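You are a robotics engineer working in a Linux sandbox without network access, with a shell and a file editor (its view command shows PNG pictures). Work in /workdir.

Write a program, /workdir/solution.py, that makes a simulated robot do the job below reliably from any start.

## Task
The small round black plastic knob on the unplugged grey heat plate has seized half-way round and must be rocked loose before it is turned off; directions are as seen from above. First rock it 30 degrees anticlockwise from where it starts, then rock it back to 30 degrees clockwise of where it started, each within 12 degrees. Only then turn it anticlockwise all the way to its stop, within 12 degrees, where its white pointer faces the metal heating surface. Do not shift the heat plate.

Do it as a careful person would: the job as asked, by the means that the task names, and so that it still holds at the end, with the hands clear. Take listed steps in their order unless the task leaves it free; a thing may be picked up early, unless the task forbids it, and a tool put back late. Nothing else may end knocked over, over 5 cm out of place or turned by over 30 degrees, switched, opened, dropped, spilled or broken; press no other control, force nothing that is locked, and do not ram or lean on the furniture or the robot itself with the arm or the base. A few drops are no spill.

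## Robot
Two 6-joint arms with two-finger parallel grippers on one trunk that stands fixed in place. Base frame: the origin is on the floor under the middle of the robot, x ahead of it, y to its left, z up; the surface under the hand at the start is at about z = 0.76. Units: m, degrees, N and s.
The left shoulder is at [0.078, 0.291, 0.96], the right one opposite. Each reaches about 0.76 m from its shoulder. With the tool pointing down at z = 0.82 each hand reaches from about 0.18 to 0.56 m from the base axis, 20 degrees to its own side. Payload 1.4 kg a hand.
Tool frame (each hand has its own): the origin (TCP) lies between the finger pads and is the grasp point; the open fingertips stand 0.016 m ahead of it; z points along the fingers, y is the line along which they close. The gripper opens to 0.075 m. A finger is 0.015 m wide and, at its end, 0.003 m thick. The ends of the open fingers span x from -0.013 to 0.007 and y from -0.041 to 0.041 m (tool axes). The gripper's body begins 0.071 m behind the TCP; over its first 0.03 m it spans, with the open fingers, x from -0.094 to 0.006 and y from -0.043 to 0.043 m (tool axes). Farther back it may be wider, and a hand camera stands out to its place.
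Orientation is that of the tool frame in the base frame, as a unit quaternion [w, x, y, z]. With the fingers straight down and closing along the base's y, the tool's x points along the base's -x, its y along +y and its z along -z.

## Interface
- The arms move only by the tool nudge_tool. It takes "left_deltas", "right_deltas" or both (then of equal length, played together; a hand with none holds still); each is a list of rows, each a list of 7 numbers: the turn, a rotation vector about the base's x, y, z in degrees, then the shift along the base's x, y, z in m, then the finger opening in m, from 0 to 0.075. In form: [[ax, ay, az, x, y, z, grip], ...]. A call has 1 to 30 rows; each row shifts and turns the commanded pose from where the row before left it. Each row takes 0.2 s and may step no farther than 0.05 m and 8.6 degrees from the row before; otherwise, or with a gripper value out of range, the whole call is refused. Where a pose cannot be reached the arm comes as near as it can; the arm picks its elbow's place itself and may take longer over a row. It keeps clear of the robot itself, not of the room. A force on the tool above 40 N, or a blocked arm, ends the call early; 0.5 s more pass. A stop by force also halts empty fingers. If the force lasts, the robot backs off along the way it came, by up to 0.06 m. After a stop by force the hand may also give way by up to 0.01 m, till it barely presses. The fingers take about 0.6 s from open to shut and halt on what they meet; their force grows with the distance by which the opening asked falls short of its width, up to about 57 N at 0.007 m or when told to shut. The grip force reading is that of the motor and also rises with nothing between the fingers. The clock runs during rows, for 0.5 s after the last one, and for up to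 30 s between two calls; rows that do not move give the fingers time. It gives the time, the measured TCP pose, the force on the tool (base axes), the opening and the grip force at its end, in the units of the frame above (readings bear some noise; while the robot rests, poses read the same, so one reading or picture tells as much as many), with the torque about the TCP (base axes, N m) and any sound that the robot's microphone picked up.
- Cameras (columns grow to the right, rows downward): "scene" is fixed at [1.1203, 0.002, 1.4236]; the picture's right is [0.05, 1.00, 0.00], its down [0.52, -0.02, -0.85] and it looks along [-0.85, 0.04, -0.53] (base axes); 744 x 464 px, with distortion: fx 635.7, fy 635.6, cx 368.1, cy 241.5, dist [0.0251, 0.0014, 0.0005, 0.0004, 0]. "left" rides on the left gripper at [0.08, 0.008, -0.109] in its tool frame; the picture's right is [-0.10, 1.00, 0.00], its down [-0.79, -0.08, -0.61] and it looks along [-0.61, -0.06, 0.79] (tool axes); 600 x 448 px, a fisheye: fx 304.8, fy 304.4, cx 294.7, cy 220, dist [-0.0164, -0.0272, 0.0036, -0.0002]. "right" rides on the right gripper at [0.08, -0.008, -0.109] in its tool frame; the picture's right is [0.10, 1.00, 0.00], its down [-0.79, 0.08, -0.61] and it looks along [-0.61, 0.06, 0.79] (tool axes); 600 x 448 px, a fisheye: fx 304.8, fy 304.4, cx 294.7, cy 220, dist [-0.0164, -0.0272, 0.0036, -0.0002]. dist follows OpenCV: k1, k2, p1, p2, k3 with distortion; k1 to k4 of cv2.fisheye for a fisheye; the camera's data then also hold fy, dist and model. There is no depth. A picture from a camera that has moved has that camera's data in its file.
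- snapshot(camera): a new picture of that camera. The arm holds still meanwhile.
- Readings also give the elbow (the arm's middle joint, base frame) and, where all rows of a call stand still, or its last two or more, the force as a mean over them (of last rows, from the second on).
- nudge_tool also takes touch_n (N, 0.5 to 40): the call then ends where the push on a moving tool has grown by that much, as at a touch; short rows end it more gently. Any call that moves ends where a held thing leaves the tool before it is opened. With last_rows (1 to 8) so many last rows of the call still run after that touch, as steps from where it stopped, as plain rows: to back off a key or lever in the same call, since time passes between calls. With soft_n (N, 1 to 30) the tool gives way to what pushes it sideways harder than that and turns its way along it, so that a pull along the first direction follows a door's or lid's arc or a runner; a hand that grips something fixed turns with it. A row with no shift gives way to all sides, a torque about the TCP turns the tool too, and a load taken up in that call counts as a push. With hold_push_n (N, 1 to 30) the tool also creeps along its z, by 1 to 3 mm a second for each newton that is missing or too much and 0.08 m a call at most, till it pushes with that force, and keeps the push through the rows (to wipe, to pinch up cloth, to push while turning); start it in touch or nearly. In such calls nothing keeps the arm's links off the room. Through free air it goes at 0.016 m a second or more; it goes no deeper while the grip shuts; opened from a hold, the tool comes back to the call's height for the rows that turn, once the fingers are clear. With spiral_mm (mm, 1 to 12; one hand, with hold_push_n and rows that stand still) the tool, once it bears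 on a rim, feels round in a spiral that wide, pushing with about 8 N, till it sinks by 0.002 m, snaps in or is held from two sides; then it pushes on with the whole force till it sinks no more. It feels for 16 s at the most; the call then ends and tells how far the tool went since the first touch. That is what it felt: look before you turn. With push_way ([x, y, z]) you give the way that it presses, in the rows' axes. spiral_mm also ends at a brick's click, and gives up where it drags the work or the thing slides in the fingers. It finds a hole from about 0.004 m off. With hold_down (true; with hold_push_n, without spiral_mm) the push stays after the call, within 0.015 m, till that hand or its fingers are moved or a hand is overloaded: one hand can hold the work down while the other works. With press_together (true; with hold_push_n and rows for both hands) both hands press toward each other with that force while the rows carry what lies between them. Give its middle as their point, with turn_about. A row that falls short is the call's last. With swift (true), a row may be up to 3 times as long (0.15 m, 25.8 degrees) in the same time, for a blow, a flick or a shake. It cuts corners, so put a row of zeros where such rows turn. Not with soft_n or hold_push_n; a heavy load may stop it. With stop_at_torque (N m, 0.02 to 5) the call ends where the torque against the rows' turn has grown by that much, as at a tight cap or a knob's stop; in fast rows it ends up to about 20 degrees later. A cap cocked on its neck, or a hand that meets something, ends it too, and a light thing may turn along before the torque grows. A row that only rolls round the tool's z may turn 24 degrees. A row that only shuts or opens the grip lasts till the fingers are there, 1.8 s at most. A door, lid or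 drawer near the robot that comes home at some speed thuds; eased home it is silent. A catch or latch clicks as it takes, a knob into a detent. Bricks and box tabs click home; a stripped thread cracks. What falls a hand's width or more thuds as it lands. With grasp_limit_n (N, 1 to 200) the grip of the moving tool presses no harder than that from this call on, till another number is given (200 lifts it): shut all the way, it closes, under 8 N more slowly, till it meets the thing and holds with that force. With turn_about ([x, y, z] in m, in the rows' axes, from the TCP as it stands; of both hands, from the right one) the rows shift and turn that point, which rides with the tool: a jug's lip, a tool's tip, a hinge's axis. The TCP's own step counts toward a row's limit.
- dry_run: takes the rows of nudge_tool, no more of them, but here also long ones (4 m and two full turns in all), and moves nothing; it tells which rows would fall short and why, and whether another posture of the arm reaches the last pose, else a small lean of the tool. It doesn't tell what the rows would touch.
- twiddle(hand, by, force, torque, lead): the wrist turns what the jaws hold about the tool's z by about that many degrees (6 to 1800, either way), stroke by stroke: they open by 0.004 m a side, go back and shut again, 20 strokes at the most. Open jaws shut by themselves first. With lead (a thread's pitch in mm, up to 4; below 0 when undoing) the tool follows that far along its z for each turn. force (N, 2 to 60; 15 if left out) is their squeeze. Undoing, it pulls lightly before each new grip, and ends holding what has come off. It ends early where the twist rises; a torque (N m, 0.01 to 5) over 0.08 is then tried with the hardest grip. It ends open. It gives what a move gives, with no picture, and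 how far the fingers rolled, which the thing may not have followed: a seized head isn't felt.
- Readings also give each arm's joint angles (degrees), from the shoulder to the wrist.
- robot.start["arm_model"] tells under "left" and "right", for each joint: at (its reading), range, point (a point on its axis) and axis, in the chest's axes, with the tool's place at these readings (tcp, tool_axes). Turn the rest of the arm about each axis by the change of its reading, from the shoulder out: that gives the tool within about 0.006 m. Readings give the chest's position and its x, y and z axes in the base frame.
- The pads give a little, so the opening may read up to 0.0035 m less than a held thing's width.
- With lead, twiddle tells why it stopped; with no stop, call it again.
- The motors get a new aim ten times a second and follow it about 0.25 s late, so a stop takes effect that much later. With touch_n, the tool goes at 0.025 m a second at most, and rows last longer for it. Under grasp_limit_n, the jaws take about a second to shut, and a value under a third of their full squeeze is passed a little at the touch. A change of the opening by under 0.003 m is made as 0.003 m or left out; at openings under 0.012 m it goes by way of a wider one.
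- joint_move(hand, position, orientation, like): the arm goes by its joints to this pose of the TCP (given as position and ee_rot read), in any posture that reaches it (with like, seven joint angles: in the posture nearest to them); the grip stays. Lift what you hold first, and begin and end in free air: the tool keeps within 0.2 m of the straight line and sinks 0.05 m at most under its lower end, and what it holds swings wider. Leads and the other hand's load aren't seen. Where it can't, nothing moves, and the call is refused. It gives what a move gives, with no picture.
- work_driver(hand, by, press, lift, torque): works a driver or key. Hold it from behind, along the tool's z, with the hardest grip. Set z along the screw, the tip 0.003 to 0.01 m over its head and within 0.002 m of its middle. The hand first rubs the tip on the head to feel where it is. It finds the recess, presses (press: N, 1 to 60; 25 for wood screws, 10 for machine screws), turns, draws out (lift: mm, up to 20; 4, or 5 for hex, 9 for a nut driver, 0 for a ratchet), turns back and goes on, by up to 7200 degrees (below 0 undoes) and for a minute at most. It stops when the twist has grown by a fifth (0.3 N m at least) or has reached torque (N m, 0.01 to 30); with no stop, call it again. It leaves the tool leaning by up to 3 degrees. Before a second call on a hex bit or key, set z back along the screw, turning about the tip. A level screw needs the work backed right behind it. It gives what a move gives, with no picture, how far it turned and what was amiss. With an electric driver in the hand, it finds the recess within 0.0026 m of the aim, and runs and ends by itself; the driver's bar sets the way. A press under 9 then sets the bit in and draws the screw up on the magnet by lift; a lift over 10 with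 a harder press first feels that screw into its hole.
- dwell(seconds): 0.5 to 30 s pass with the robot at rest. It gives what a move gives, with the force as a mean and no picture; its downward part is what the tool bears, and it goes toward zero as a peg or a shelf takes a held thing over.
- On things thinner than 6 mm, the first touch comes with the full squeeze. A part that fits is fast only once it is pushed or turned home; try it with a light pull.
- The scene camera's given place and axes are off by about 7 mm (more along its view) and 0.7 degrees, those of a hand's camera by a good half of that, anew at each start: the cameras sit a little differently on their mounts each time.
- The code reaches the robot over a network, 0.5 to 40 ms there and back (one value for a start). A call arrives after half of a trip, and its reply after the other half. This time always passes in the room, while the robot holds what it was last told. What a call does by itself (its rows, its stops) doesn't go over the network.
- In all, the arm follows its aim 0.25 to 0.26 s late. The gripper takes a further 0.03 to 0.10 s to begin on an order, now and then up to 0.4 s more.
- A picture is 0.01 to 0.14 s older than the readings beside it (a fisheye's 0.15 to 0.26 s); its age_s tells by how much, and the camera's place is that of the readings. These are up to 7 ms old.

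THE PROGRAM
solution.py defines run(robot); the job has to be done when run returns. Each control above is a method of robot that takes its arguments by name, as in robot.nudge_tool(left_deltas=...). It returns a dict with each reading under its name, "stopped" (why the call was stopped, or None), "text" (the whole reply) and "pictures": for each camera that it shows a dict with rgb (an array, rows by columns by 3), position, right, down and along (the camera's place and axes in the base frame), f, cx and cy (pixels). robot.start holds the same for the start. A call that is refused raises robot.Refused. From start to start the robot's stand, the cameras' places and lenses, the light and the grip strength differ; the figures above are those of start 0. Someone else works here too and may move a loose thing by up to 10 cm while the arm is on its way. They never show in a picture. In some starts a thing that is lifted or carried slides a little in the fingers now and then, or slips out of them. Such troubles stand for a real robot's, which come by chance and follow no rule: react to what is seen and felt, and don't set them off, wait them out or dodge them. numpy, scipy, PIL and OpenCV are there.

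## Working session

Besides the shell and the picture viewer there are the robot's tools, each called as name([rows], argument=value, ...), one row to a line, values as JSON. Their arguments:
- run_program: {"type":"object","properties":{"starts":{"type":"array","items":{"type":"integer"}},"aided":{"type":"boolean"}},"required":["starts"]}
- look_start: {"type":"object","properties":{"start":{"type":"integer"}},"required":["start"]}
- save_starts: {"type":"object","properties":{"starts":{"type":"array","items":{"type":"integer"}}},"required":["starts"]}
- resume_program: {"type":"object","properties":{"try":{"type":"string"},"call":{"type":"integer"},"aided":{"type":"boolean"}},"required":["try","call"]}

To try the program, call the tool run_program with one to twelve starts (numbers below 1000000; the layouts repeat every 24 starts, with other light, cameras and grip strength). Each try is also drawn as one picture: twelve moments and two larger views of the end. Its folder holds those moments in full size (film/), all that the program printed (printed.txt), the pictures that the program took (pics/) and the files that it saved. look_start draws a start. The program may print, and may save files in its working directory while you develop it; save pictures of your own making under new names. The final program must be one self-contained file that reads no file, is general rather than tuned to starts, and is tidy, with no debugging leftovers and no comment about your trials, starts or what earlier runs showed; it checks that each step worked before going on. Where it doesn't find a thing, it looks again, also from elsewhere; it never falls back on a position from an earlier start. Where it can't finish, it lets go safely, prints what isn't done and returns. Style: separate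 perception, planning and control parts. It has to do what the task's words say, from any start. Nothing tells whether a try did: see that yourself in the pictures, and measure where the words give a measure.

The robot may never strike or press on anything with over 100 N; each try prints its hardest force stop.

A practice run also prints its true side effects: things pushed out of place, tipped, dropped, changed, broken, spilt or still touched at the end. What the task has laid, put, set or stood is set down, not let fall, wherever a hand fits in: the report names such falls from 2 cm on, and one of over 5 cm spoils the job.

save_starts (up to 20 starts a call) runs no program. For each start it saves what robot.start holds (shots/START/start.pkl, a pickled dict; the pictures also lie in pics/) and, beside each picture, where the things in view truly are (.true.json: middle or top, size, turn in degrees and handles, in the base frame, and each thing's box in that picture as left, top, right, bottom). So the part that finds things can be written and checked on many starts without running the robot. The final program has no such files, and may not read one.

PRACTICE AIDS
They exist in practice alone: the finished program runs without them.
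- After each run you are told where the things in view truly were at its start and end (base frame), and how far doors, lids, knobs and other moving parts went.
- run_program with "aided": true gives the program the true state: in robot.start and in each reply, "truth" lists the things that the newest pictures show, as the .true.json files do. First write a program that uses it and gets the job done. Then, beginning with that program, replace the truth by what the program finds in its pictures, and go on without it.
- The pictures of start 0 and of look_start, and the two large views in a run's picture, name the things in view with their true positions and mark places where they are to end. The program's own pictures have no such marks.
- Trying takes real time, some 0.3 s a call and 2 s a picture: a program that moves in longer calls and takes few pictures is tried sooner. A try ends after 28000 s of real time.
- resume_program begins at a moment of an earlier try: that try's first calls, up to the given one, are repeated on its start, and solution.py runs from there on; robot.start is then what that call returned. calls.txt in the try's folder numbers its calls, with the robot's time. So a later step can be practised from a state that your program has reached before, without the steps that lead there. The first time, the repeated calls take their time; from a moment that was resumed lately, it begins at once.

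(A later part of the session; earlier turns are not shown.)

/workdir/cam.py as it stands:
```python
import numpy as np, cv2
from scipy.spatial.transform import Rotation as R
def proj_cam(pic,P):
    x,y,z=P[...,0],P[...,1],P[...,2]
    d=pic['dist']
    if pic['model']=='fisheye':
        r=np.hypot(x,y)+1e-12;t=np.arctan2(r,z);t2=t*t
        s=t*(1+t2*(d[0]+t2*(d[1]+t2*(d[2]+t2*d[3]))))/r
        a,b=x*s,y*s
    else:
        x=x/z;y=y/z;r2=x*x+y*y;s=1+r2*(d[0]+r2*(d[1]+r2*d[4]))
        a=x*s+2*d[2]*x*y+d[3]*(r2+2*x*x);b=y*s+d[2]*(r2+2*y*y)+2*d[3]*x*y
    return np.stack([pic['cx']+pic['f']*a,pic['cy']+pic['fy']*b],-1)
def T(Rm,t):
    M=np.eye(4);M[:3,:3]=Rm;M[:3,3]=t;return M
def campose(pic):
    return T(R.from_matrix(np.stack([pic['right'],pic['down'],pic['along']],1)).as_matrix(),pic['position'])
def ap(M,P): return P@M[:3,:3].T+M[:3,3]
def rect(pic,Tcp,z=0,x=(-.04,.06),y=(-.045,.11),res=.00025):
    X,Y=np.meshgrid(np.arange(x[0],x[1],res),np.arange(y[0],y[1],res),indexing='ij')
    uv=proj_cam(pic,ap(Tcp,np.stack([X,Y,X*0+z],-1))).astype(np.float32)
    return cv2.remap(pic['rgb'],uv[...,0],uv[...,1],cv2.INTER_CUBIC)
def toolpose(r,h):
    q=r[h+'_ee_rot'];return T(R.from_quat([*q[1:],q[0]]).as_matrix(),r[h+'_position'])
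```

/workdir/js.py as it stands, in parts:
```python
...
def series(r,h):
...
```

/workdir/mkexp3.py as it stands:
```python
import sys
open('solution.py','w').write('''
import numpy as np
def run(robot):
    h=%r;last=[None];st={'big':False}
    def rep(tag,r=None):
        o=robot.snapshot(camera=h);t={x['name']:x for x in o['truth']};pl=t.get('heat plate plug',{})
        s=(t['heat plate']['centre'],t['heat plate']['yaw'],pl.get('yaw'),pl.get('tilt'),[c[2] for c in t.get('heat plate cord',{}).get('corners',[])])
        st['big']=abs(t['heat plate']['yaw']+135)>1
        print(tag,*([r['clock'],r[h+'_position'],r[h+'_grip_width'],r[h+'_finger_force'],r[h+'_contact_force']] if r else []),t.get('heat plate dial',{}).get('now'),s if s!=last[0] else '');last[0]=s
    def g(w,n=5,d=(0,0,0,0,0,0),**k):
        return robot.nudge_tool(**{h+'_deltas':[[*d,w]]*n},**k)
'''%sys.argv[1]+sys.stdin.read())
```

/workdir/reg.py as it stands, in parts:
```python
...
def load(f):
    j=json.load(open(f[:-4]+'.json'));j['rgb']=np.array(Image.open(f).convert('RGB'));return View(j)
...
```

run_program(starts=[6,7,9,10,11,12,13,14], aided=true)

```text
start 6: the program ran to its end; ended at 111 s after 103 calls; force stops 0; side effects: none; picture: runs/018_start6/film.png
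truly, at the start (base frame, m): heat plate dial middle [0.405, 0.045, 0.812], turned to 90.0 degrees (shut 0.0, open 180.0); heat plate cord middle [0.459, -0.083, 0.813]; heat plate plug middle [0.417, -0.148, 0.781], turned -136.0 degrees; bottle cap middle [0.276, -0.29, 0.883], turned -135.0 degrees; heat plate middle [0.488, 0.007, 0.785], turned -135.0 degrees; small dish middle [0.339, -0.226, 0.771], turned -135.0 degrees; alcohol bottle middle [0.276, -0.29, 0.824], turned -135.0 degrees; precision screwdriver middle [0.584, 0.243, 0.767], turned 39.0 degrees; bottom cover middle [0.148, -0.17, 0.762], turned -133.0 degrees; silver driver swivel middle [0.623, 0.195, 0.77], turned to -0.0 degrees (shut 0.0, open 360.0); opening card middle [0.564, 0.359, 0.763], turned -110.0 degrees; small taped carton middle [0.571, -0.172, 0.771], turned -107.0 degrees; phone middle [0.46, -0.304, 0.764], turned -131.0 degrees; memory stick middle [0.666, 0.117, 0.775], turned -132.0 degrees; tweezers leg middle [0.637, 0.304, 0.768], turned to -0.0 degrees (shut 0.0, open 5.0); notebook cover middle [0.665, 0.1, 0.77], turned to -0.0 degrees (shut 0.0, open 180.0)
truly, at the end (base frame, m): heat plate dial middle [0.405, 0.045, 0.812], turned to 0.1 degrees (shut 0.0, open 180.0); bottle cap middle [0.276, -0.29, 0.883], turned -135.0 degrees; alcohol bottle middle [0.276, -0.29, 0.824], turned -135.0 degrees; small dish middle [0.339, -0.226, 0.771], turned -135.0 degrees; bottom cover middle [0.148, -0.17, 0.762], turned -133.0 degrees; heat plate plug middle [0.417, -0.148, 0.781], turned -136.0 degrees; screen cloth middle [0.209, -0.374, 0.761], its own corners [[0.211, -0.273, 0.761], [0.113, -0.37, 0.761], [0.206, -0.471, 0.761], [0.304, -0.374, 0.761]],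 100% lying open; heat plate cord middle [0.459, -0.083, 0.813]; phone middle [0.4, -0.371, 0.764], turned -138.0 degrees; phone middle [0.46, -0.304, 0.764], turned -131.0 degrees; test key middle [0.266, -0.461, 0.776], slid to -0.0 (shut 0.0, open 0.002); battery tester middle [0.304, -0.46, 0.771], turned -135.0 degrees; heat plate middle [0.488, 0.007, 0.785], turned -135.0 degrees; small taped carton middle [0.571, -0.172, 0.771], turned -107.0 degrees; precision screwdriver middle [0.584, 0.243, 0.767], turned 39.0 degrees; opening card middle [0.564, 0.359, 0.763], turned -110.0 degrees
truly, parts that move: heat plate dial turns from 0 (shut) to 180 (open) degrees: 90 at the start, -0 to 121.2 on the way, 0.1 at the end; silver driver swivel turns from 0 (shut) to 360 (open) degrees: -0 at the start, -0 to -0 on the way, -0 at the end; tweezers leg turns from 0 (shut) to 5 (open) degrees: -0 at the start, -0 to -0 on the way, -0 at the end; notebook cover turns from 0 (shut) to 180 (open) degrees: -0 at the start, -0 to -0 on the way, -0 at the end; test key slides from 0 (shut) to 2 (open) mm: -0 at the start, -0 to -0 on the way, -0 at the end; earbud case lid turns from 0 (shut) to 105 (open) degrees: -0 at the start, -0 to -0 on the way, -0 at the end
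The pointer starts at -90.2 degrees from OFF.
Rocked to -60.0 degrees.
Rocked to -119.9 degrees.
Done: the knob is at its stop, 0.7 degrees from OFF by sight.

start 7: the program ran to its end; ended at 114 s after 102 calls; force stops 0; side effects: none; picture: runs/018_start7/film.png
truly, at the start (base frame, m): heat plate dial middle [0.441, 0.009, 0.812], turned to 90.0 degrees (shut 0.0, open 180.0); heat plate plug middle [0.453, -0.183, 0.781], turned -136.0 degrees; heat plate cord middle [0.494, -0.118, 0.813]; bottle cap middle [0.311, -0.325, 0.883], turned -135.0 degrees; small dish middle [0.375, -0.262, 0.771], turned -135.0 degrees; alcohol bottle middle [0.311, -0.325, 0.824], turned -135.0 degrees; heat plate middle [0.523, -0.028, 0.785], turned -135.0 degrees; bottom cover middle [0.184, -0.205, 0.762], turned -133.0 degrees; phone middle [0.495, -0.339, 0.764], turned -131.0 degrees; small taped carton middle [0.606, -0.207, 0.771], turned -107.0 degrees; phone middle [0.435, -0.407, 0.764], turned -138.0 degrees; screen cloth middle [0.244, -0.409, 0.761], its own corners [[0.246, -0.308, 0.761], [0.148, -0.405, 0.761], [0.241, -0.506, 0.761], [0.339, -0.41, 0.761]], 100% lying open; battery tester middle [0.339, -0.495, 0.771], turned -135.0 degrees; precision screwdriver middle [0.619, 0.207, 0.767], turned 39.0 degrees; tester contact pins middle [0.383, -0.503, 0.778], slid to -0.0 (shut 0.0, open 0.002); test key middle [0.301, -0.496, 0.776], slid to -0.0 (shut 0.0, open 0.002)
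truly, at the end (base frame, m): heat plate dial middle [0.441, 0.009, 0.812], turned to 0.0 degrees (shut 0.0, open 180.0); bottle cap middle [0.311, -0.325, 0.883], turned -135.0 degrees; alcohol bottle middle [0.311, -0.325, 0.824], turned -135.0 degrees; bottom cover middle [0.184, -0.205, 0.762], turned -133.0 degrees; small dish middle [0.375, -0.262, 0.771], turned -135.0 degrees; heat plate plug middle [0.453, -0.183, 0.781], turned -136.0 degrees; screen cloth middle [0.244, -0.409, 0.761], its own corners [[0.246, -0.308, 0.761], [0.148, -0.405, 0.761], [0.241, -0.506, 0.761], [0.339, -0.41, 0.761]], 100% lying open; heat plate cord middle [0.494, -0.119, 0.813]; phone middle [0.435, -0.407, 0.764], turned -138.0 degrees; phone middle [0.495, -0.339, 0.764], turned -131.0 degrees; test key middle [0.301, -0.496, 0.776], slid to -0.0 (shut 0.0, open 0.002); battery tester middle [0.339, -0.495, 0.771], turned -135.0 degrees; heat plate middle [0.523, -0.028, 0.785], turned -135.0 degrees; small taped carton middle [0.606, -0.207, 0.771], turned -107.0 degrees; opening card middle [0.6, 0.324, 0.763], turned -110.0 degrees; precision screwdriver middle [0.619, 0.207, 0.767], turned 39.0 degrees
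truly, parts that move: heat plate dial turns from 0 (shut) to 180 (open) degrees: 90 at the start, -0 to 120.3 on the way, 0 at the end; tester contact pins slides from 0 (shut) to 2 (open) mm: -0 at the start, -0 to -0 on the way, -0 at the end; test key slides from 0 (shut) to 2 (open) mm: -0 at the start, -0 to -0 on the way, -0 at the end; silver driver swivel turns from 0 (shut) to 360 (open) degrees: -0 at the start, -0 to -0 on the way, -0 at the end; notebook cover turns from 0 (shut) to 180 (open) degrees: -0 at the start, -0 to -0 on the way, -0 at the end; earbud case lid turns from 0 (shut) to 105 (open) degrees: -0 at the start, -0 to -0 on the way, -0 at the end
The pointer starts at -90.3 degrees from OFF.
Rocked to -61.3 degrees.
Rocked to -119.0 degrees.
Done: the knob is at its stop, 1.6 degrees from OFF by sight.

start 9: the program ran to its end; ended at 98 s after 80 calls; force stops 0; side effects: none; picture: runs/018_start9/film.png
truly, at the start (base frame, m): heat plate dial middle [0.405, 0.045, 0.812], turned to 90.0 degrees (shut 0.0, open 180.0); bottle cap middle [0.276, -0.29, 0.883], turned -135.0 degrees; heat plate cord middle [0.459, -0.083, 0.813]; heat plate plug middle [0.417, -0.148, 0.781], turned -136.0 degrees; bottom cover middle [0.149, -0.17, 0.762], turned -133.0 degrees; small dish middle [0.339, -0.226, 0.771], turned -135.0 degrees; alcohol bottle middle [0.276, -0.29, 0.824], turned -135.0 degrees; heat plate middle [0.488, 0.007, 0.785], turned -135.0 degrees; precision screwdriver middle [0.584, 0.243, 0.767], turned 39.0 degrees; opening card middle [0.564, 0.359, 0.763], turned -110.0 degrees; silver driver swivel middle [0.623, 0.195, 0.77], turned to -0.0 degrees (shut 0.0, open 360.0); tweezers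 leg middle [0.636, 0.304, 0.768], turned to -0.0 degrees (shut 0.0, open 5.0); tweezers middle [0.646, 0.306, 0.768], turned -20.0 degrees; toothbrush middle [0.658, 0.259, 0.77], turned -30.0 degrees; phone middle [0.46, -0.304, 0.764], turned -131.0 degrees; spudger middle [0.651, 0.325, 0.765], turned 166.0 degrees
truly, at the end (base frame, m): heat plate dial middle [0.405, 0.045, 0.812], turned to 0.0 degrees (shut 0.0, open 180.0); bottle cap middle [0.276, -0.29, 0.883], turned -135.0 degrees; alcohol bottle middle [0.276, -0.29, 0.824], turned -135.0 degrees; small dish middle [0.339, -0.226, 0.771], turned -135.0 degrees; bottom cover middle [0.149, -0.17, 0.762], turned -133.0 degrees; heat plate plug middle [0.417, -0.148, 0.781], turned -136.0 degrees; screen cloth middle [0.209, -0.374, 0.761], its own corners [[0.211, -0.273, 0.761], [0.113, -0.37, 0.761], [0.206, -0.471, 0.761], [0.304, -0.374, 0.761]], 100% lying open; heat plate cord middle [0.459, -0.083, 0.813]; phone middle [0.4, -0.371, 0.764], turned -138.0 degrees; phone middle [0.46, -0.304, 0.764], turned -131.0 degrees; test key middle [0.266, -0.461, 0.776], slid to -0.0 (shut 0.0, open 0.002); battery tester middle [0.304, -0.46, 0.771], turned -135.0 degrees; heat plate middle [0.488, 0.007, 0.785], turned -135.0 degrees; small taped carton middle [0.571, -0.172, 0.771], turned -107.0 degrees; precision screwdriver middle [0.584, 0.243, 0.767], turned 39.0 degrees; opening card middle [0.564, 0.359, 0.763], turned -110.0 degrees
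truly, parts that move: heat plate dial turns from 0 (shut) to 180 (open) degrees: 90 at the start, -0 to 121.4 on the way, 0 at the end; silver driver swivel turns from 0 (shut) to 360 (open) degrees: -0 at the start, -0 to -0 on the way, -0 at the end; tweezers leg turns from 0 (shut) to 5 (open) degrees: -0 at the start, -0 to -0 on the way, -0 at the end; test key slides from 0 (shut) to 2 (open) mm: -0 at the start, -0 to -0 on the way, -0 at the end; notebook cover turns from 0 (shut) to 180 (open) degrees: -0 at the start, -0 to -0 on the way, -0 at the end; earbud case lid turns from 0 (shut) to 105 (open) degrees: -0 at the start, -0 to -0 on the way, -0 at the end
The pointer starts at -90.7 degrees from OFF.
Rocked to -62.3 degrees.
Rocked to -122.1 degrees.
Done: the knob is at its stop, 0.6 degrees from OFF by sight.

start 10: the program ran to its end; ended at 94 s after 74 calls; force stops 0; side effects: none; picture: runs/018_start10/film.png
truly, at the start (base frame, m): heat plate dial middle [0.441, 0.009, 0.812], turned to 90.0 degrees (shut 0.0, open 180.0); heat plate plug middle [0.453, -0.183, 0.781], turned -136.0 degrees; heat plate cord middle [0.494, -0.118, 0.813]; bottle cap middle [0.311, -0.325, 0.883], turned -135.0 degrees; small dish middle [0.375, -0.262, 0.771], turned -135.0 degrees; bottom cover middle [0.184, -0.205, 0.762], turned -133.0 degrees; alcohol bottle middle [0.311, -0.325, 0.824], turned -135.0 degrees; heat plate middle [0.523, -0.028, 0.785], turned -135.0 degrees; phone middle [0.495, -0.339, 0.764], turned -131.0 degrees; small taped carton middle [0.606, -0.207, 0.771], turned -107.0 degrees; screen cloth middle [0.244, -0.409, 0.761], its own corners [[0.246, -0.308, 0.761], [0.148, -0.405, 0.761],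 [0.241, -0.506, 0.761], [0.339, -0.41, 0.761]], 100% lying open; phone middle [0.435, -0.407, 0.764], turned -138.0 degrees; precision screwdriver middle [0.619, 0.207, 0.767], turned 39.0 degrees; opening card middle [0.6, 0.324, 0.763], turned -110.0 degrees; test key middle [0.301, -0.496, 0.776], slid to -0.0 (shut 0.0, open 0.002); battery tester middle [0.339, -0.495, 0.771], turned -135.0 degrees
truly, at the end (base frame, m): heat plate dial middle [0.441, 0.009, 0.812], turned to 0.0 degrees (shut 0.0, open 180.0); bottle cap middle [0.311, -0.325, 0.883], turned -135.0 degrees; alcohol bottle middle [0.311, -0.325, 0.824], turned -135.0 degrees; bottom cover middle [0.184, -0.205, 0.762], turned -133.0 degrees; small dish middle [0.375, -0.262, 0.771], turned -135.0 degrees; heat plate plug middle [0.453, -0.183, 0.781], turned -136.0 degrees; screen cloth middle [0.244, -0.409, 0.761], its own corners [[0.246, -0.308, 0.761], [0.148, -0.405, 0.761], [0.241, -0.506, 0.761], [0.339, -0.41, 0.761]], 100% lying open; heat plate cord middle [0.494, -0.119, 0.813]; phone middle [0.435, -0.407, 0.764], turned -138.0 degrees; test key middle [0.301, -0.496, 0.776], slid to -0.0 (shut 0.0, open 0.002); phone middle [0.495, -0.339, 0.764], turned -131.0 degrees; battery tester middle [0.339, -0.495, 0.771], turned -135.0 degrees; heat plate middle [0.523, -0.028, 0.785], turned -135.0 degrees; small taped carton middle [0.606, -0.207, 0.771], turned -107.0 degrees; opening card middle [0.6, 0.324, 0.763], turned -110.0 degrees; precision screwdriver middle [0.619, 0.207, 0.767], turned 39.0 degrees
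truly, parts that move: heat plate dial turns from 0 (shut) to 180 (open) degrees: 90 at the start, -0 to 120.3 on the way, 0 at the end; test key slides from 0 (shut) to 2 (open) mm: -0 at the start, -0 to -0 on the way, -0 at the end; silver driver swivel turns from 0 (shut) to 360 (open) degrees: -0 at the start, -0 to -0 on the way, -0 at the end; notebook cover turns from 0 (shut) to 180 (open) degrees: -0 at the start, -0 to -0 on the way, -0 at the end; earbud case lid turns from 0 (shut) to 105 (open) degrees: -0 at the start, -0 to -0 on the way, -0 at the end
The pointer starts at -90.2 degrees from OFF.
Rocked to -62.3 degrees.
Rocked to -118.8 degrees.
Done: the knob is at its stop, 1.0 degrees from OFF by sight.

start 11: the program ran to its end; ended at 100 s after 83 calls; force stops 0; side effects: none; picture: runs/018_start11/film.png
truly, at the start (base frame, m): heat plate dial middle [0.476, -0.026, 0.812], turned to 90.0 degrees (shut 0.0, open 180.0); bottle cap middle [0.346, -0.361, 0.883], turned -135.0 degrees; alcohol bottle middle [0.346, -0.361, 0.824], turned -135.0 degrees; small dish middle [0.41, -0.297, 0.771], turned -135.0 degrees; heat plate plug middle [0.488, -0.219, 0.781], turned -136.0 degrees; bottom cover middle [0.219, -0.24, 0.762], turned -133.0 degrees; heat plate cord middle [0.53, -0.154, 0.813]; heat plate middle [0.559, -0.064, 0.785], turned -135.0 degrees; screen cloth middle [0.28, -0.445, 0.761], its own corners [[0.282, -0.344, 0.761], [0.183, -0.44, 0.761], [0.277, -0.542, 0.761], [0.375, -0.445, 0.761]], 100% lying open; phone middle [0.53, -0.375, 0.764], turned -131.0 degrees; phone middle [0.47, -0.442, 0.764], turned -138.0 degrees; small taped carton middle [0.641, -0.243, 0.771], turned -107.0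 degrees; test key middle [0.337, -0.532, 0.776], slid to -0.0 (shut 0.0, open 0.002); battery tester middle [0.375, -0.53, 0.771], turned -135.0 degrees; precision screwdriver middle [0.654, 0.172, 0.767], turned 39.0 degrees; opening card middle [0.635, 0.288, 0.763], turned -110.0 degrees
truly, at the end (base frame, m): heat plate dial middle [0.476, -0.026, 0.812], turned to 0.0 degrees (shut 0.0, open 180.0); bottle cap middle [0.346, -0.361, 0.883], turned -135.0 degrees; bottom cover middle [0.219, -0.24, 0.762], turned -133.0 degrees; alcohol bottle middle [0.346, -0.361, 0.824], turned -135.0 degrees; small dish middle [0.41, -0.297, 0.771], turned -135.0 degrees; heat plate plug middle [0.488, -0.219, 0.781], turned -136.0 degrees; screen cloth middle [0.28, -0.445, 0.761], its own corners [[0.282, -0.344, 0.761], [0.183, -0.44, 0.761], [0.277, -0.542, 0.761], [0.375, -0.445, 0.761]], 100% lying open; heat plate cord middle [0.53, -0.154, 0.813]; phone middle [0.47, -0.442, 0.764], turned -138.0 degrees; test key middle [0.337, -0.532, 0.776], slid to -0.0 (shut 0.0, open 0.002); phone middle [0.53, -0.375, 0.764], turned -131.0 degrees; heat plate middle [0.559, -0.064, 0.785], turned -135.0 degrees; battery tester middle [0.375, -0.53, 0.771], turned -135.0 degrees; small taped carton middle [0.641, -0.243, 0.771], turned -107.0 degrees; opening card middle [0.635, 0.288, 0.763], turned -110.0 degrees
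truly, parts that move: heat plate dial turns from 0 (shut) to 180 (open) degrees: 90 at the start, -0 to 119 on the way, 0 at the end; test key slides from 0 (shut) to 2 (open) mm: -0 at the start, -0 to -0 on the way, -0 at the end; notebook cover turns from 0 (shut) to 180 (open) degrees: -0 at the start, -0 to -0 on the way, -0 at the end; earbud case lid turns from 0 (shut) to 105 (open) degrees: -0 at the start, -0 to -0 on the way, -0 at the end; tweezers leg turns from 0 (shut) to 5 (open) degrees: -0 at the start, -0 to -0 on the way, -0 at the end; silver driver swivel turns from 0 (shut) to 360 (open) degrees: -0 at the start, -0 to -0 on the way, -0 at the end
The pointer starts at -90.5 degrees from OFF.
Rocked to -60.3 degrees.
Rocked to -118.9 degrees.
Done: the knob is at its stop, 0.1 degrees from OFF by sight.

start 12: the program ran to its end; ended at 97 s after 80 calls; force stops 0; side effects: none; picture: runs/018_start12/film.png
truly, at the start (base frame, m): heat plate dial middle [0.405, 0.045, 0.812], turned to 90.0 degrees (shut 0.0, open 180.0); bottle cap middle [0.276, -0.29, 0.883], turned -135.0 degrees; heat plate cord middle [0.459, -0.083, 0.813]; heat plate plug middle [0.417, -0.148, 0.781], turned -136.0 degrees; bottom cover middle [0.149, -0.17, 0.762], turned -133.0 degrees; small dish middle [0.339, -0.226, 0.771], turned -135.0 degrees; alcohol bottle middle [0.276, -0.29, 0.824], turned -135.0 degrees; heat plate middle [0.488, 0.007, 0.785], turned -135.0 degrees; phone middle [0.46, -0.304, 0.764], turned -131.0 degrees; precision screwdriver middle [0.584, 0.243, 0.767], turned 39.0 degrees; screen cloth middle [0.209, -0.374, 0.761], its own corners [[0.211, -0.273, 0.761], [0.113, -0.37, 0.761], [0.206,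 -0.471, 0.761], [0.304, -0.374, 0.761]], 100% lying open; small taped carton middle [0.571, -0.172, 0.771], turned -107.0 degrees; phone middle [0.4, -0.371, 0.764], turned -138.0 degrees; opening card middle [0.564, 0.359, 0.763], turned -110.0 degrees; toothbrush middle [0.658, 0.259, 0.77], turned -30.0 degrees; memory stick middle [0.666, 0.117, 0.775], turned -132.0 degrees
truly, at the end (base frame, m): heat plate dial middle [0.405, 0.045, 0.812], turned to 0.0 degrees (shut 0.0, open 180.0); bottle cap middle [0.276, -0.29, 0.883], turned -135.0 degrees; alcohol bottle middle [0.276, -0.29, 0.824], turned -135.0 degrees; small dish middle [0.339, -0.226, 0.771], turned -135.0 degrees; bottom cover middle [0.149, -0.17, 0.762], turned -133.0 degrees; heat plate plug middle [0.417, -0.148, 0.781], turned -136.0 degrees; screen cloth middle [0.209, -0.374, 0.761], its own corners [[0.211, -0.273, 0.761], [0.113, -0.37, 0.761], [0.206, -0.471, 0.761], [0.304, -0.374, 0.761]], 100% lying open; heat plate cord middle [0.459, -0.083, 0.813]; phone middle [0.4, -0.371, 0.764], turned -138.0 degrees; phone middle [0.46, -0.304, 0.764], turned -131.0 degrees; test key middle [0.266, -0.461, 0.776], slid to -0.0 (shut 0.0, open 0.002); battery tester middle [0.304, -0.46, 0.771], turned -135.0 degrees; heat plate middle [0.488, 0.007, 0.785], turned -135.0 degrees; small taped carton middle [0.571, -0.172, 0.771], turned -107.0 degrees; precision screwdriver middle [0.584, 0.243, 0.767], turned 39.0 degrees; opening card middle [0.564, 0.359, 0.763], turned -110.0 degrees
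truly, parts that move: heat plate dial turns from 0 (shut) to 180 (open) degrees: 90 at the start, -0 to 119.8 on the way, 0 at the end; test key slides from 0 (shut) to 2 (open) mm: -0 at the start, -0 to -0 on the way, -0 at the end; notebook cover turns from 0 (shut) to 180 (open) degrees: -0 at the start, -0 to -0 on the way, -0 at the end; earbud case lid turns from 0 (shut) to 105 (open) degrees: -0 at the start, -0 to -0 on the way, -0 at the end; silver driver swivel turns from 0 (shut) to 360 (open) degrees: -0 at the start, -0 to -0 on the way, -0 at the end
The pointer starts at -90.4 degrees from OFF.
Rocked to -60.9 degrees.
Rocked to -120.1 degrees.
Done: the knob is at its stop, 0.9 degrees from OFF by sight.

start 13: the program ran to its end; ended at 97 s after 78 calls; force stops 0; side effects: none; picture: runs/018_start13/film.png
truly, at the start (base frame, m): heat plate dial middle [0.441, 0.009, 0.812], turned to 90.0 degrees (shut 0.0, open 180.0); bottle cap middle [0.311, -0.325, 0.883], turned -135.0 degrees; heat plate plug middle [0.453, -0.183, 0.781], turned -136.0 degrees; heat plate cord middle [0.494, -0.118, 0.813]; alcohol bottle middle [0.311, -0.325, 0.824], turned -135.0 degrees; bottom cover middle [0.184, -0.205, 0.762], turned -133.0 degrees; small dish middle [0.375, -0.262, 0.771], turned -135.0 degrees; heat plate middle [0.523, -0.028, 0.785], turned -135.0 degrees; phone middle [0.495, -0.339, 0.764], turned -131.0 degrees; screen cloth middle [0.244, -0.409, 0.761], its own corners [[0.247, -0.308, 0.761], [0.148, -0.405, 0.761], [0.241, -0.506, 0.761], [0.34, -0.41, 0.761]], 100% lying open; phone middle [0.435, -0.407, 0.764], turned -138.0 degrees; small taped carton middle [0.606, -0.207, 0.771], turned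 -107.0 degrees; precision screwdriver middle [0.619, 0.208, 0.767], turned 39.0 degrees; opening card middle [0.6, 0.324, 0.763], turned -110.0 degrees; test key middle [0.301, -0.496, 0.776], slid to -0.0 (shut 0.0, open 0.002); battery tester middle [0.34, -0.495, 0.771], turned -135.0 degrees
truly, at the end (base frame, m): heat plate dial middle [0.44, 0.009, 0.812], turned to 0.0 degrees (shut 0.0, open 180.0); bottle cap middle [0.311, -0.325, 0.883], turned -135.0 degrees; alcohol bottle middle [0.311, -0.325, 0.824], turned -135.0 degrees; bottom cover middle [0.184, -0.205, 0.762], turned -133.0 degrees; small dish middle [0.375, -0.262, 0.771], turned -135.0 degrees; heat plate plug middle [0.453, -0.183, 0.781], turned -136.0 degrees; screen cloth middle [0.244, -0.409, 0.761], its own corners [[0.247, -0.308, 0.761], [0.148, -0.405, 0.761], [0.241, -0.506, 0.761], [0.34, -0.41, 0.761]], 100% lying open; heat plate cord middle [0.494, -0.118, 0.813]; phone middle [0.435, -0.407, 0.764], turned -138.0 degrees; test key middle [0.301, -0.496, 0.776], slid to -0.0 (shut 0.0, open 0.002); phone middle [0.495, -0.339, 0.764], turned -131.0 degrees; battery tester middle [0.34, -0.495, 0.771], turned -135.0 degrees; heat plate middle [0.523, -0.028, 0.785], turned -135.0 degrees; small taped carton middle [0.606, -0.207, 0.771], turned -107.0 degrees; opening card middle [0.6, 0.324, 0.763], turned -110.0 degrees; precision screwdriver middle [0.619, 0.208, 0.767], turned 39.0 degrees
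truly, parts that move: heat plate dial turns from 0 (shut) to 180 (open) degrees: 90 at the start, -0 to 120.9 on the way, 0 at the end; test key slides from 0 (shut) to 2 (open) mm: -0 at the start, -0 to -0 on the way, -0 at the end; notebook cover turns from 0 (shut) to 180 (open) degrees: -0 at the start, -0 to -0 on the way, -0 at the end; earbud case lid turns from 0 (shut) to 105 (open) degrees: -0 at the start, -0 to -0 on the way, -0 at the end; silver driver swivel turns from 0 (shut) to 360 (open) degrees: -0 at the start, -0 to -0 on the way, -0 at the end
The pointer starts at -90.0 degrees from OFF.
Rocked to -61.2 degrees.
Rocked to -120.8 degrees.
Done: the knob is at its stop, -0.4 degrees from OFF by sight.

start 14: the program ran to its end; ended at 98 s after 83 calls; force stops 0; side effects: none; picture: runs/018_start14/film.png
truly, at the start (base frame, m): heat plate dial middle [0.476, -0.026, 0.812], turned to 90.0 degrees (shut 0.0, open 180.0); bottle cap middle [0.346, -0.361, 0.883], turned -135.0 degrees; heat plate plug middle [0.488, -0.219, 0.781], turned -136.0 degrees; small dish middle [0.41, -0.297, 0.771], turned -135.0 degrees; heat plate cord middle [0.53, -0.154, 0.813]; alcohol bottle middle [0.346, -0.361, 0.824], turned -135.0 degrees; bottom cover middle [0.219, -0.24, 0.762], turned -133.0 degrees; phone middle [0.53, -0.375, 0.764], turned -131.0 degrees; heat plate middle [0.559, -0.064, 0.785], turned -135.0 degrees; phone middle [0.47, -0.442, 0.764], turned -138.0 degrees; small taped carton middle [0.641, -0.243, 0.771], turned -107.0 degrees; screen cloth middle [0.28, -0.445, 0.761], its own corners [[0.282, -0.344, 0.761], [0.183, -0.44, 0.761], [0.277, -0.542, 0.761], [0.375, -0.445, 0.761]], 100%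 lying open; battery tester middle [0.375, -0.53, 0.771], turned -135.0 degrees; tester contact pins middle [0.418, -0.538, 0.778], slid to -0.0 (shut 0.0, open 0.002); test key middle [0.337, -0.532, 0.776], slid to -0.0 (shut 0.0, open 0.002); sealed antistatic bag middle [0.747, -0.154, 0.762]
truly, at the end (base frame, m): heat plate dial middle [0.476, -0.026, 0.812], turned to 0.0 degrees (shut 0.0, open 180.0); bottle cap middle [0.346, -0.361, 0.883], turned -135.0 degrees; bottom cover middle [0.219, -0.24, 0.762], turned -133.0 degrees; alcohol bottle middle [0.346, -0.361, 0.824], turned -135.0 degrees; small dish middle [0.41, -0.297, 0.771], turned -135.0 degrees; heat plate plug middle [0.488, -0.219, 0.781], turned -136.0 degrees; screen cloth middle [0.28, -0.445, 0.761], its own corners [[0.282, -0.344, 0.761], [0.183, -0.44, 0.761], [0.277, -0.542, 0.761], [0.375, -0.445, 0.761]], 100% lying open; heat plate cord middle [0.53, -0.154, 0.813]; phone middle [0.47, -0.442, 0.764], turned -138.0 degrees; test key middle [0.337, -0.532, 0.776], slid to -0.0 (shut 0.0, open 0.002); phone middle [0.53, -0.375, 0.764], turned -131.0 degrees; heat plate middle [0.559, -0.064, 0.785], turned -135.0 degrees; battery tester middle [0.375, -0.53, 0.771], turned -135.0 degrees; small taped carton middle [0.641, -0.243, 0.771], turned -107.0 degrees
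truly, parts that move: heat plate dial turns from 0 (shut) to 180 (open) degrees: 90 at the start, 0 to 120.3 on the way, 0 at the end; tester contact pins slides from 0 (shut) to 2 (open) mm: -0 at the start, -0 to -0 on the way, -0 at the end; test key slides from 0 (shut) to 2 (open) mm: -0 at the start, -0 to -0 on the way, -0 at the end; silver driver swivel turns from 0 (shut) to 360 (open) degrees: -0 at the start, -0 to -0 on the way, -0 at the end; notebook cover turns from 0 (shut) to 180 (open) degrees: -0 at the start, -0 to -0 on the way, -0 at the end; earbud case lid turns from 0 (shut) to 105 (open) degrees: -0 at the start, -0 to -0 on the way, -0 at the end; tweezers leg turns from 0 (shut) to 5 (open) degrees: -0 at the start, -0 to -0 on the way, -0 at the end
The pointer starts at -90.2 degrees from OFF.
Rocked to -61.1 degrees.
Rocked to -119.7 degrees.
Done: the knob is at its stop, 0.5 degrees from OFF by sight.
```

```bash
cd /workdir && cat > summ.py <<'EOF'
import sys,re,pickle,numpy as np
for r in sys.argv[1:]:
    L=pickle.load(open(r+'/log.pkl','rb'));lines=open(r+'/dev.txt').read().splitlines()
    d=np.array([t[0] for n,k,o,t in L if t]);i=d.argmax()
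    gi=[j for j,(n,k,o,t) in enumerate(L) if 'grasp_limit_n' in k]
    rel={int(l.split()[0]):np.array(re.search(r'rel \[(.*?)\]',l).group(1).split(),float) for l in lines if 'rel' in l}
    pre=[v for j,v in rel.items() if j<=gi[0]];post=np.array([v for j,v in rel.items() if j>gi[0]])
    print(r[5:],lines[0][10:17],lines[0][-20:],'rock',d[:i].min(),d.max(),d[-1],'grips',len(gi),'looks',len(pre),'minz',min(v[5] for v in pre),'pre',pre[-1],'post',post[0][3:],'z',post[:,5].min(),post[:,5].max(),'x',post[:,3].min(),post[:,3].max(),{t[3] for n,k,o,t in L if t})
EOF
python summ.py runs/018*; grep -n "rel" runs/018_start6/dev.txt | head -24 | sed 's/(.*trk//' | cut -c1-170
```

```text
018_start10 'left', lean=13.5, sweep=68) rock 61.3 120.3 0.0 grips 1 looks 8 minz 0.7 pre [ 0.3 -0.5 -0.1 -0.9  0.   0.7] post [-1.5 -0.  -0.5] z -1.0 -0.4 x -1.5 -1.1 {0.782}
018_start11 'right' lean=13.5, sweep=68) rock 60.3 119.0 0.0 grips 1 looks 13 minz -2.2 pre [-0.2  1.2 -0.3 -1.  -0.3 -0.5] post [-0.5 -0.  -1.1] z -1.4 -0.8 x -0.6 -0.2 {0.782}
018_start12 'left', lean=13.5, sweep=68) rock 60.6 119.8 0.0 grips 1 looks 11 minz 0.5 pre [ 0.8 -2.  -0.1  0.4 -0.1  0.5] post [-0.1  0.1 -0.7] z -1.0 -0.4 x -0.3 0.1 {0.782}
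018_start13 'left', lean=13.5, sweep=68) rock 62.6 120.9 0.0 grips 1 looks 10 minz -0.4 pre [ 0.1 -0.3 -0.1 -0.5 -0.3 -0.4] post [-0.6  0.1 -0.4] z -0.6 -0.2 x -0.6 -0.3 {0.782}
018_start14 'right' lean=19.0, sweep=68) rock 61.4 120.3 0.0 grips 1 looks 12 minz -2.1 pre [ 0.4 -1.2 -0.3  0.  -0.2 -0.3] post [ 0.2 -0.1  3. ] z 2.5 3.0 x 0.1 0.6 {0.782}
018_start6 'left', lean=13.5, sweep=68) rock 62.3 121.2 0.1 grips 1 looks 22 minz -1.8 pre [ 0.8 -1.9 -0.3  0.2  0.3  0.3] post [-0.4  0.   0.3] z -0.2 0.4 x -0.5 -0.1 {0.782}
018_start7 'left', lean=13.5, sweep=68) rock 61.5 120.3 0.0 grips 1 looks 22 minz -1.1 pre [-0.   0.5 -0.2 -0.2  0.1 -0.7] post [-0.2 -0.1 -0.8] z -1.3 -0.8 x -0.2 0.1 {0.782}
018_start9 'left', lean=13.5, sweep=68) rock 62.5 121.4 0.0 grips 1 looks 11 minz 0.2 pre [ 1.2 -1.7 -0.5 -0.2  0.2  0.2] post [-1.   0.  -2.3] z -2.6 -1.8 x -1.0 -0.6 {0.782}
3:20 sw -30 ptr -89.2  [ 0.1 -0.2  0.1  0.6  1.2 -0.3] rel [-0.7  0.4 -0.3 -0.3 -1.4 29.7] lag [-0.3 -0.9  0.8 -5.5] F [ 5. -3. -0.] Tz -0.07 w 0.042
4:23 sw -30 ptr -89.6  [-0.2 -0.1  0.1 -0.1 -0.9  0. ] rel [ 0.2 -0.4 -0.3  1.3  1.3 21.8] lag [-0.1 -0.2 -0.4 -1.8] F [-0. -0. -1.] Tz 0.0 w 0.042
5:25 sw -30 ptr -88.8  [ 0.2  0.   0.1  0.   0.3 -0.3] rel [ 0.1 -0.6 -0.4  1.   1.2 19.4] lag [-0.   1.  -0.3  0.9] F [ 1. -1.  1.] Tz 0.02 w 0.042
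6:27 sw -30 ptr -89.5  [-0.1  0.  -0.1  0.2  0.1  0.1] rel [ 0.2 -0.5 -0.3 -0.2  0.5 15.4] lag [0.  1.  0.3 0.8] F [ 1. -1.  1.] Tz 0.02 w 0.042
7:28 sw -30 ptr -89.2  [-0.1  0.  -0.   0.   0.   0. ] rel [ 0.3 -0.4 -0.3 -0.2  0.4 15.4] lag [0.  1.  0.3 0.8] F [ 1. -1.  1.] Tz 0.02 w 0.042
8:30 sw -30 ptr -89.7  [ 0.   0.1  0.  -0.3 -0.3  0.1] rel [ 0.5 -1.2 -0.3  0.3  0.5  7.6] lag [ 0.   1.2 -0.1  0.3] F [ 2. -2.  0.] Tz 0.03 w 0.042
9:32 sw -30 ptr -89.5  [-0.  -0.   0.   0.1 -0.1  0.2] rel [ 0.5 -1.2 -0.4 -0.3  0.2  6.2] lag [0.1 1.2 0.2 1. ] F [ 1. -1.  1.] Tz 0.04 w 0.042
10:33 sw -30 ptr -88.3  [ 0.  -0.1  0.   0.1 -0.  -0.1] rel [ 0.4 -1.2 -0.4 -0.3  0.2  6.4] lag [0.1 1.2 0.2 1. ] F [ 1. -1.  1.] Tz 0.04 w 0.042
11:35 sw -30 ptr -89.4  [-0.   0.1 -0.1  0.1  0.2 -0.1] rel [ 0.8 -1.6 -0.3  0.1  0.4  2.5] lag [0.1 1.7 0.4 1.5] F [ 1. -1.  1.] Tz 0.01 w 0.042
12:37 sw -30 ptr -89.4  [ 0.1 -0.1  0.1 -0.2 -0.3 -0.4] rel [ 0.8 -1.8 -0.4  0.6  0.7  2.3] lag [ 0.1  2.2 -0.2  2.6] F [ 0. -1.  2.] Tz 0.0 w 0.042
13:39 sw -30 ptr -89.5  [-0.1  0.1 -0.2 -0.6 -0.6 -0.4] rel [ 0.8 -1.9 -0.4  0.7  0.8  0.8] lag [-0.1  2.4 -0.9  2.3] F [ 2. -1.  2.] Tz 0.0 w 0.042
14:41 sw -30 ptr -88.6  [ 0.  -0.1  0.   0.6  0.3  0.7] rel [ 0.8 -1.7 -0.3 -1.  -0.2 -1.8] lag [0.  1.9 0.3 1. ] F [ 3. -2.  1.] Tz 0.03 w 0.042
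15:43 sw -30 ptr -88.2  [ 0.1 -0.   0.  -0.2 -0.3  0.1] rel [ 0.7 -1.8 -0.3 -1.1 -0.2 -1.8] lag [ 0.   1.2  0.5 -0.1] F [ 2. -0.  0.] Tz 0.04 w 0.042
16:45 sw -30 ptr -89.5  [-0.2  0.   0.1  0.5  0.7  0. ] rel [ 0.4 -1.9 -0.4 -0.6 -1.2 -1.8] lag [ 0.1  0.6  1.  -1.3] F [-0. -0. -0.] Tz 0.01 w 0.042
17:47 sw -30 ptr -88.5  [ 0.2  0.   0.1 -0.3 -0.1 -0. ] rel [ 0.3 -1.8 -0.5 -1.1 -1.4 -1.8] lag [ 0.1 -1.   1.2 -2.6] F [-2.  1. -1.] Tz -0.02 w 0.042
18:49 sw -30 ptr -87.8  [ 0.1 -0.  -0.  -0.   0.2  0. ] rel [ 0.3 -1.8 -0.5 -0.6 -1.1 -0.6] lag [ 0.  -1.8  1.3 -2.6] F [-3.  2. -0.] Tz 0.0 w 0.042
19:51 sw -30 ptr -87.6  [-0.1  0.  -0.1  0.3 -0.4 -0.1] rel [ 0.5 -1.7 -0.4 -0.5 -0.5  0.1] lag [ 0.  -1.8  1.2 -2.4] F [-1.  1. -0.] Tz -0.03 w 0.042
20:53 sw -30 ptr -88.2  [ 0.1  0.   0.  -0.1 -0.  -0. ] rel [ 0.5 -1.8 -0.4 -0.4 -0.4  0.2] lag [-0.  -2.3  1.2 -2.3] F [-3.  2. -1.] Tz -0.05 w 0.042
21:55 sw -30 ptr -89.0  [0.1 0.  0.  0.4 0.5 0. ] rel [ 0.7 -2.3 -0.4  1.3  0.5  0.5] lag [ 0.  -0.7  0.9 -1.9] F [ 2. -1.  0.] Tz 0.02 w 0.042
22:57 sw -30 ptr -88.8  [ 0.  -0.1  0.   0.1  0.  -0.1] rel [ 0.7 -2.3 -0.4  1.3  0.6  0.5] lag [ 0.   0.1  0.3 -1.6] F [-1. -0.  0.] Tz 0.07 w 0.042
23:59 sw -30 ptr -89.1  [-0.2 -0.  -0.1 -0.2 -0.1  0.1] rel [ 0.8 -2.1 -0.4  1.3  0.5  0.4] lag [ 0.   0.7 -0.3 -1.3] F [ 2. -2.  0.] Tz 0.01 w 0.042
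24:61 sw -30 ptr -88.7  [ 0.   0.1 -0.  -0.2 -0.2  0.1] rel [ 0.8 -1.9 -0.3  0.2  0.3  0.3] lag [ 0.   0.6 -0.3 -1. ] F [-1.  0. -0.] Tz 0.01 w 0.042
25:64 sw -30 ptr -88.8  [ 0.1 -0.1  0.1  0.2  0.3 -0.1] rel [ 0.6 -1.8 -0.3 -0.4  0.   0.3] lag [ 0.1  0.2  0.1 -2. ] F [-0. -0.  0.] Tz 0.01 w 0.0233
26:66 sw -15 ptr -73.5  [-0.1 -0.  -0.  -0.   0.  -0.1] rel [ 0.5 -1.4 -0.8 -0.3 -0.1  0.2] lag [-0.4  0.2  0.1 -2.1] F [ 3. -2.  0.] Tz -0.05 w 0.0233
```

View /workdir/runs/018_start11/film.png

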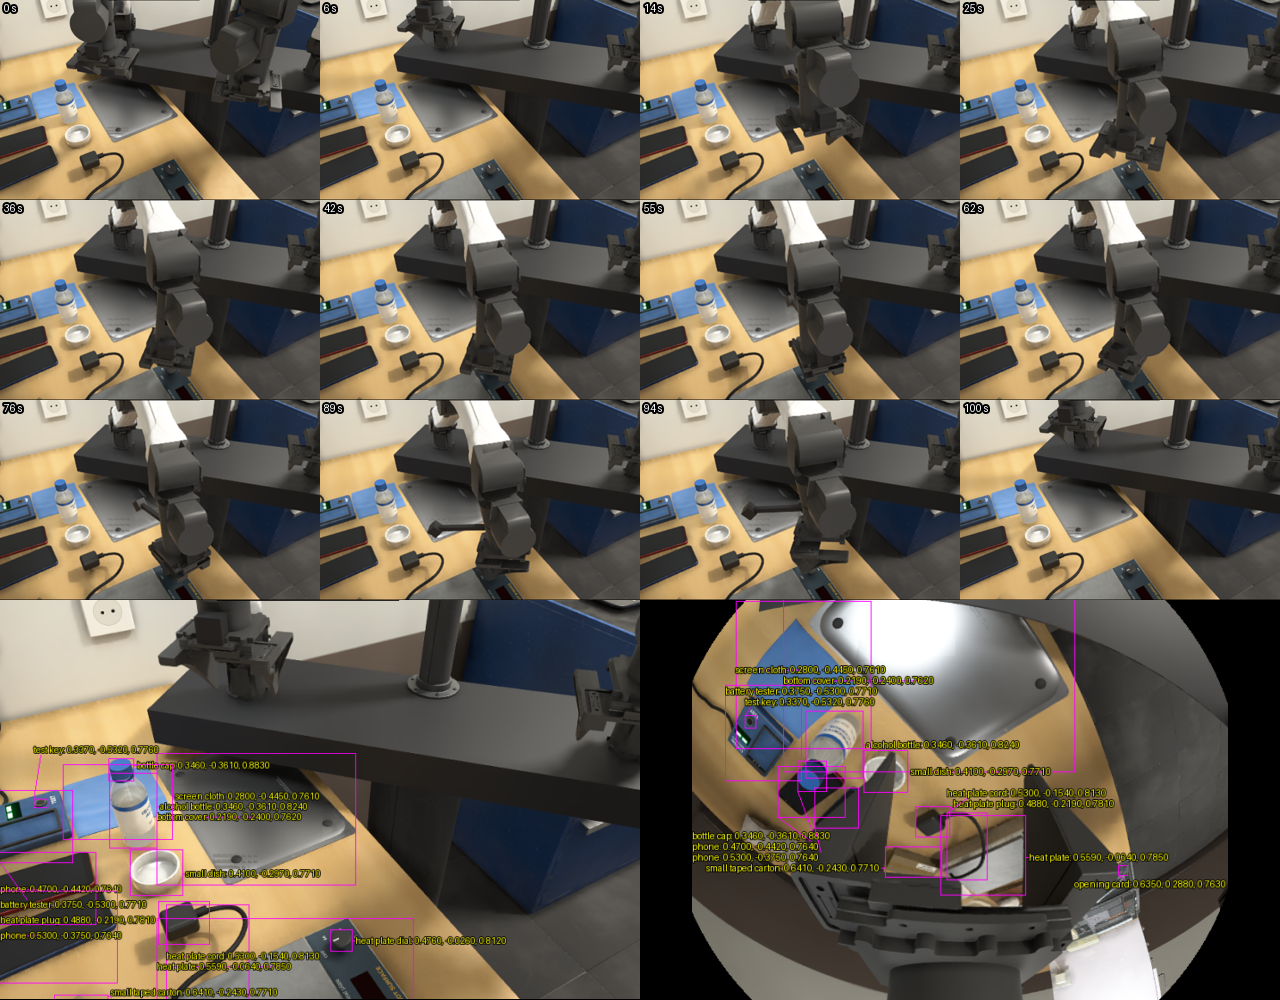

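```bash
cd /workdir && cat > cl.py <<'EOF'
from js import *
for r in sys.argv[1:]:
    h='left' if "'left'" in open(r+'/dev.txt').readline() else 'right'
    S=series(r,h);k=[j for j,s in enumerate(S) if s[1]==0][0];e=[j for j,s in enumerate(S) if s[1]==0][-1]
    L=pickle.load(open(r+'/log.pkl','rb'))
    print(r)
    for j in list(range(k-3,k+2))+[e,e+1]:
        i,g,T,er,dq,J=S[j];print(' ',i,g,'d',((T[:3,3]-S[j-1][2][:3,3])*1000).round(1),'e',er[:5],'dq',dq[:5],'Fz',L[i-1][2].get(h+'_mean force',[0,0,0])[2])
EOF
python cl.py runs/018_start{14,9,10,12}
```

```text
runs/018_start14
  38 0.042 d [-0.1  0.1  0. ] e [-0.1   0.1  -1.15  0.88 -0.21] dq [ 0.02 -0.01  0.01 -0.    0.  ] Fz -0.61
  40 0.042 d [-0.3 -0.2  0.2] e [-0.08  0.11 -1.45  1.07 -0.21] dq [-0.02 -0.01 -0.05  0.15 -0.06] Fz -1.53
  42 0.042 d [0.6 0.9 1.6] e [-0.12  0.14 -1.44  1.1  -0.26] dq [ 0.03 -0.02 -0.32  0.19 -0.03] Fz -1.61
  44 0.0 d [ 0.4 -0.2  3. ] e [-0.05  0.2  -0.85  0.36 -0.16] dq [-0.06 -0.05 -0.63  0.76 -0.09] Fz -0.22
  45 0.0 d [-0.3  0.2  0. ] e [-0.07 -0.17 -0.16  0.25 -0.13] dq [ 0.07  0.03 -0.06  0.11  0.13] Fz 0.2
  77 0.0 d [-0.2  0.1  0.1] e [-0.01  0.08 -0.59  0.63  0.03] dq [ 0.01 -0.18  0.33 -0.26 -0.03] Fz 0.25
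  78 0.042 d [-0.7  0.8 -0.2] e [-0.13  0.14 -0.76  0.76  0.03] dq [ 0.12 -0.07  0.17 -0.13 -0.  ] Fz 0.08
runs/018_start9
  34 0.042 d [ 0.2  0.1 -3.1] e [-0.1  -0.07  0.26 -0.41  0.12] dq [-0.03  0.02  0.78 -1.15  0.02] Fz 0.6
  36 0.042 d [ 0.4 -0.3  0. ] e [-0.1  -0.17  0.83 -1.06  0.06] dq [-0.    0.1  -0.17  0.07 -0.  ] Fz 1.06
  38 0.042 d [-0.7  0.4 -2. ] e [-0.07 -0.08  0.54 -0.81  0.14] dq [-0.03 -0.09  0.66 -0.69 -0.13] Fz 0.93
  40 0.0 d [-0.3  0.5 -2.3] e [-0.09 -0.09 -0.02 -0.12  0.01] dq [ 0.02  0.02  0.56 -0.69  0.12] Fz 0.27
  41 0.0 d [-0.2 -0.2  0. ] e [-0.04 -0.18 -0.2   0.39 -0.01] dq [ 0.04 -0.01  0.01 -0.01  0.01] Fz -0.42
  74 0.0 d [ 0.1 -0.1  0.1] e [ 0.03 -0.12 -0.27  0.48  0.08] dq [-0.03 -0.06  0.07 -0.11 -0.08] Fz -0.01
  75 0.042 d [0. 0. 0.] e [ 0.03 -0.12 -0.27  0.48  0.08] dq [-0.  0. -0.  0. -0.] Fz -0.29
runs/018_start10
  27 0.042 d [ 2.  -1.  -2.9] e [ 0.03  0.1   1.03 -0.76  0.11] dq [-0.04 -0.06  0.79 -1.43  0.04] Fz 1.64
  29 0.042 d [-2.4  1.5 -7.8] e [ 0.04  0.14  0.69 -0.61  0.35] dq [-0.01  0.06  1.68 -1.4  -0.14] Fz 0.81
  32 0.042 d [-0.1  0.8 -5.9] e [ 0.03  0.22  0.24 -0.24  0.14] dq [ 0.01 -0.03  1.44 -1.64  0.25] Fz 1.11
  34 0.0 d [-0.3  0.5 -1.1] e [ 0.05  0.3  -0.16  0.08  0.14] dq [-0.03 -0.07  0.39 -0.32 -0.  ] Fz 0.51
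  35 0.0 d [0.2 0.1 0.1] e [ 0.02 -0.15 -0.17  0.32  0.  ] dq [-0.02  0.02 -0.06  0.04 -0.  ] Fz -1.09
  68 0.0 d [ 0.2  0.4 -0.1] e [ 0.08 -0.19 -0.14  0.27  0.09] dq [-0.08  0.07 -0.1   0.1  -0.09] Fz -0.9
  69 0.042 d [-1.1  0.7  0.2] e [ 0.01 -0.22 -0.03 -0.13 -0.06] dq [ 0.07  0.04 -0.11  0.4   0.15] Fz -0.69
runs/018_start12
  33 0.042 d [ 0.8 -0.4 -2. ] e [ 0.02 -0.19  0.69 -0.39 -0.04] dq [-0.01 -0.03  0.59 -1.02  0.03] Fz 1.1
  36 0.042 d [-1.5  0.7 -3.1] e [-0.02 -0.22  0.95 -0.89 -0.04] dq [ 0.04  0.05  0.68 -0.62 -0.  ] Fz 0.7
  38 0.042 d [ 0.5 -0.1 -2. ] e [-0.01 -0.21  0.81 -0.62 -0.02] dq [-0.02 -0.    0.53 -0.87  0.03] Fz 0.67
  40 0.0 d [-0.1  0.4 -1. ] e [ 0.03 -0.15  0.44 -0.21 -0.02] dq [-0.03 -0.06  0.36 -0.41  0.  ] Fz 0.25
  41 0.0 d [0.  0.1 0.1] e [ 0.01 -0.17 -0.2   0.36  0.  ] dq [-0.01 -0.02  0.01  0.01 -0.  ] Fz -1.23
  74 0.0 d [0.1 0.2 0. ] e [ 0.03 -0.17 -0.21  0.39  0.01] dq [-0.03 -0.01  0.01 -0.03 -0.01] Fz -1.64
  75 0.042 d [-0.1 -0.1  0.1] e [ 0.01 -0.15 -0.2   0.37  0.01] dq [ 0.02 -0.01 -0.    0.02  0.  ] Fz -0.8
```

```bash
cd /workdir && python mkexp3.py right <<'EOF'
    for k in range(10):
        r=robot.dwell(seconds=.5);print(r['clock'],r[h+'_position'],end='; ')
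    rep('shut',g(0,grasp_limit_n=25))
    rep('open',g(.042))
EOF
```

```text
(no output)
```

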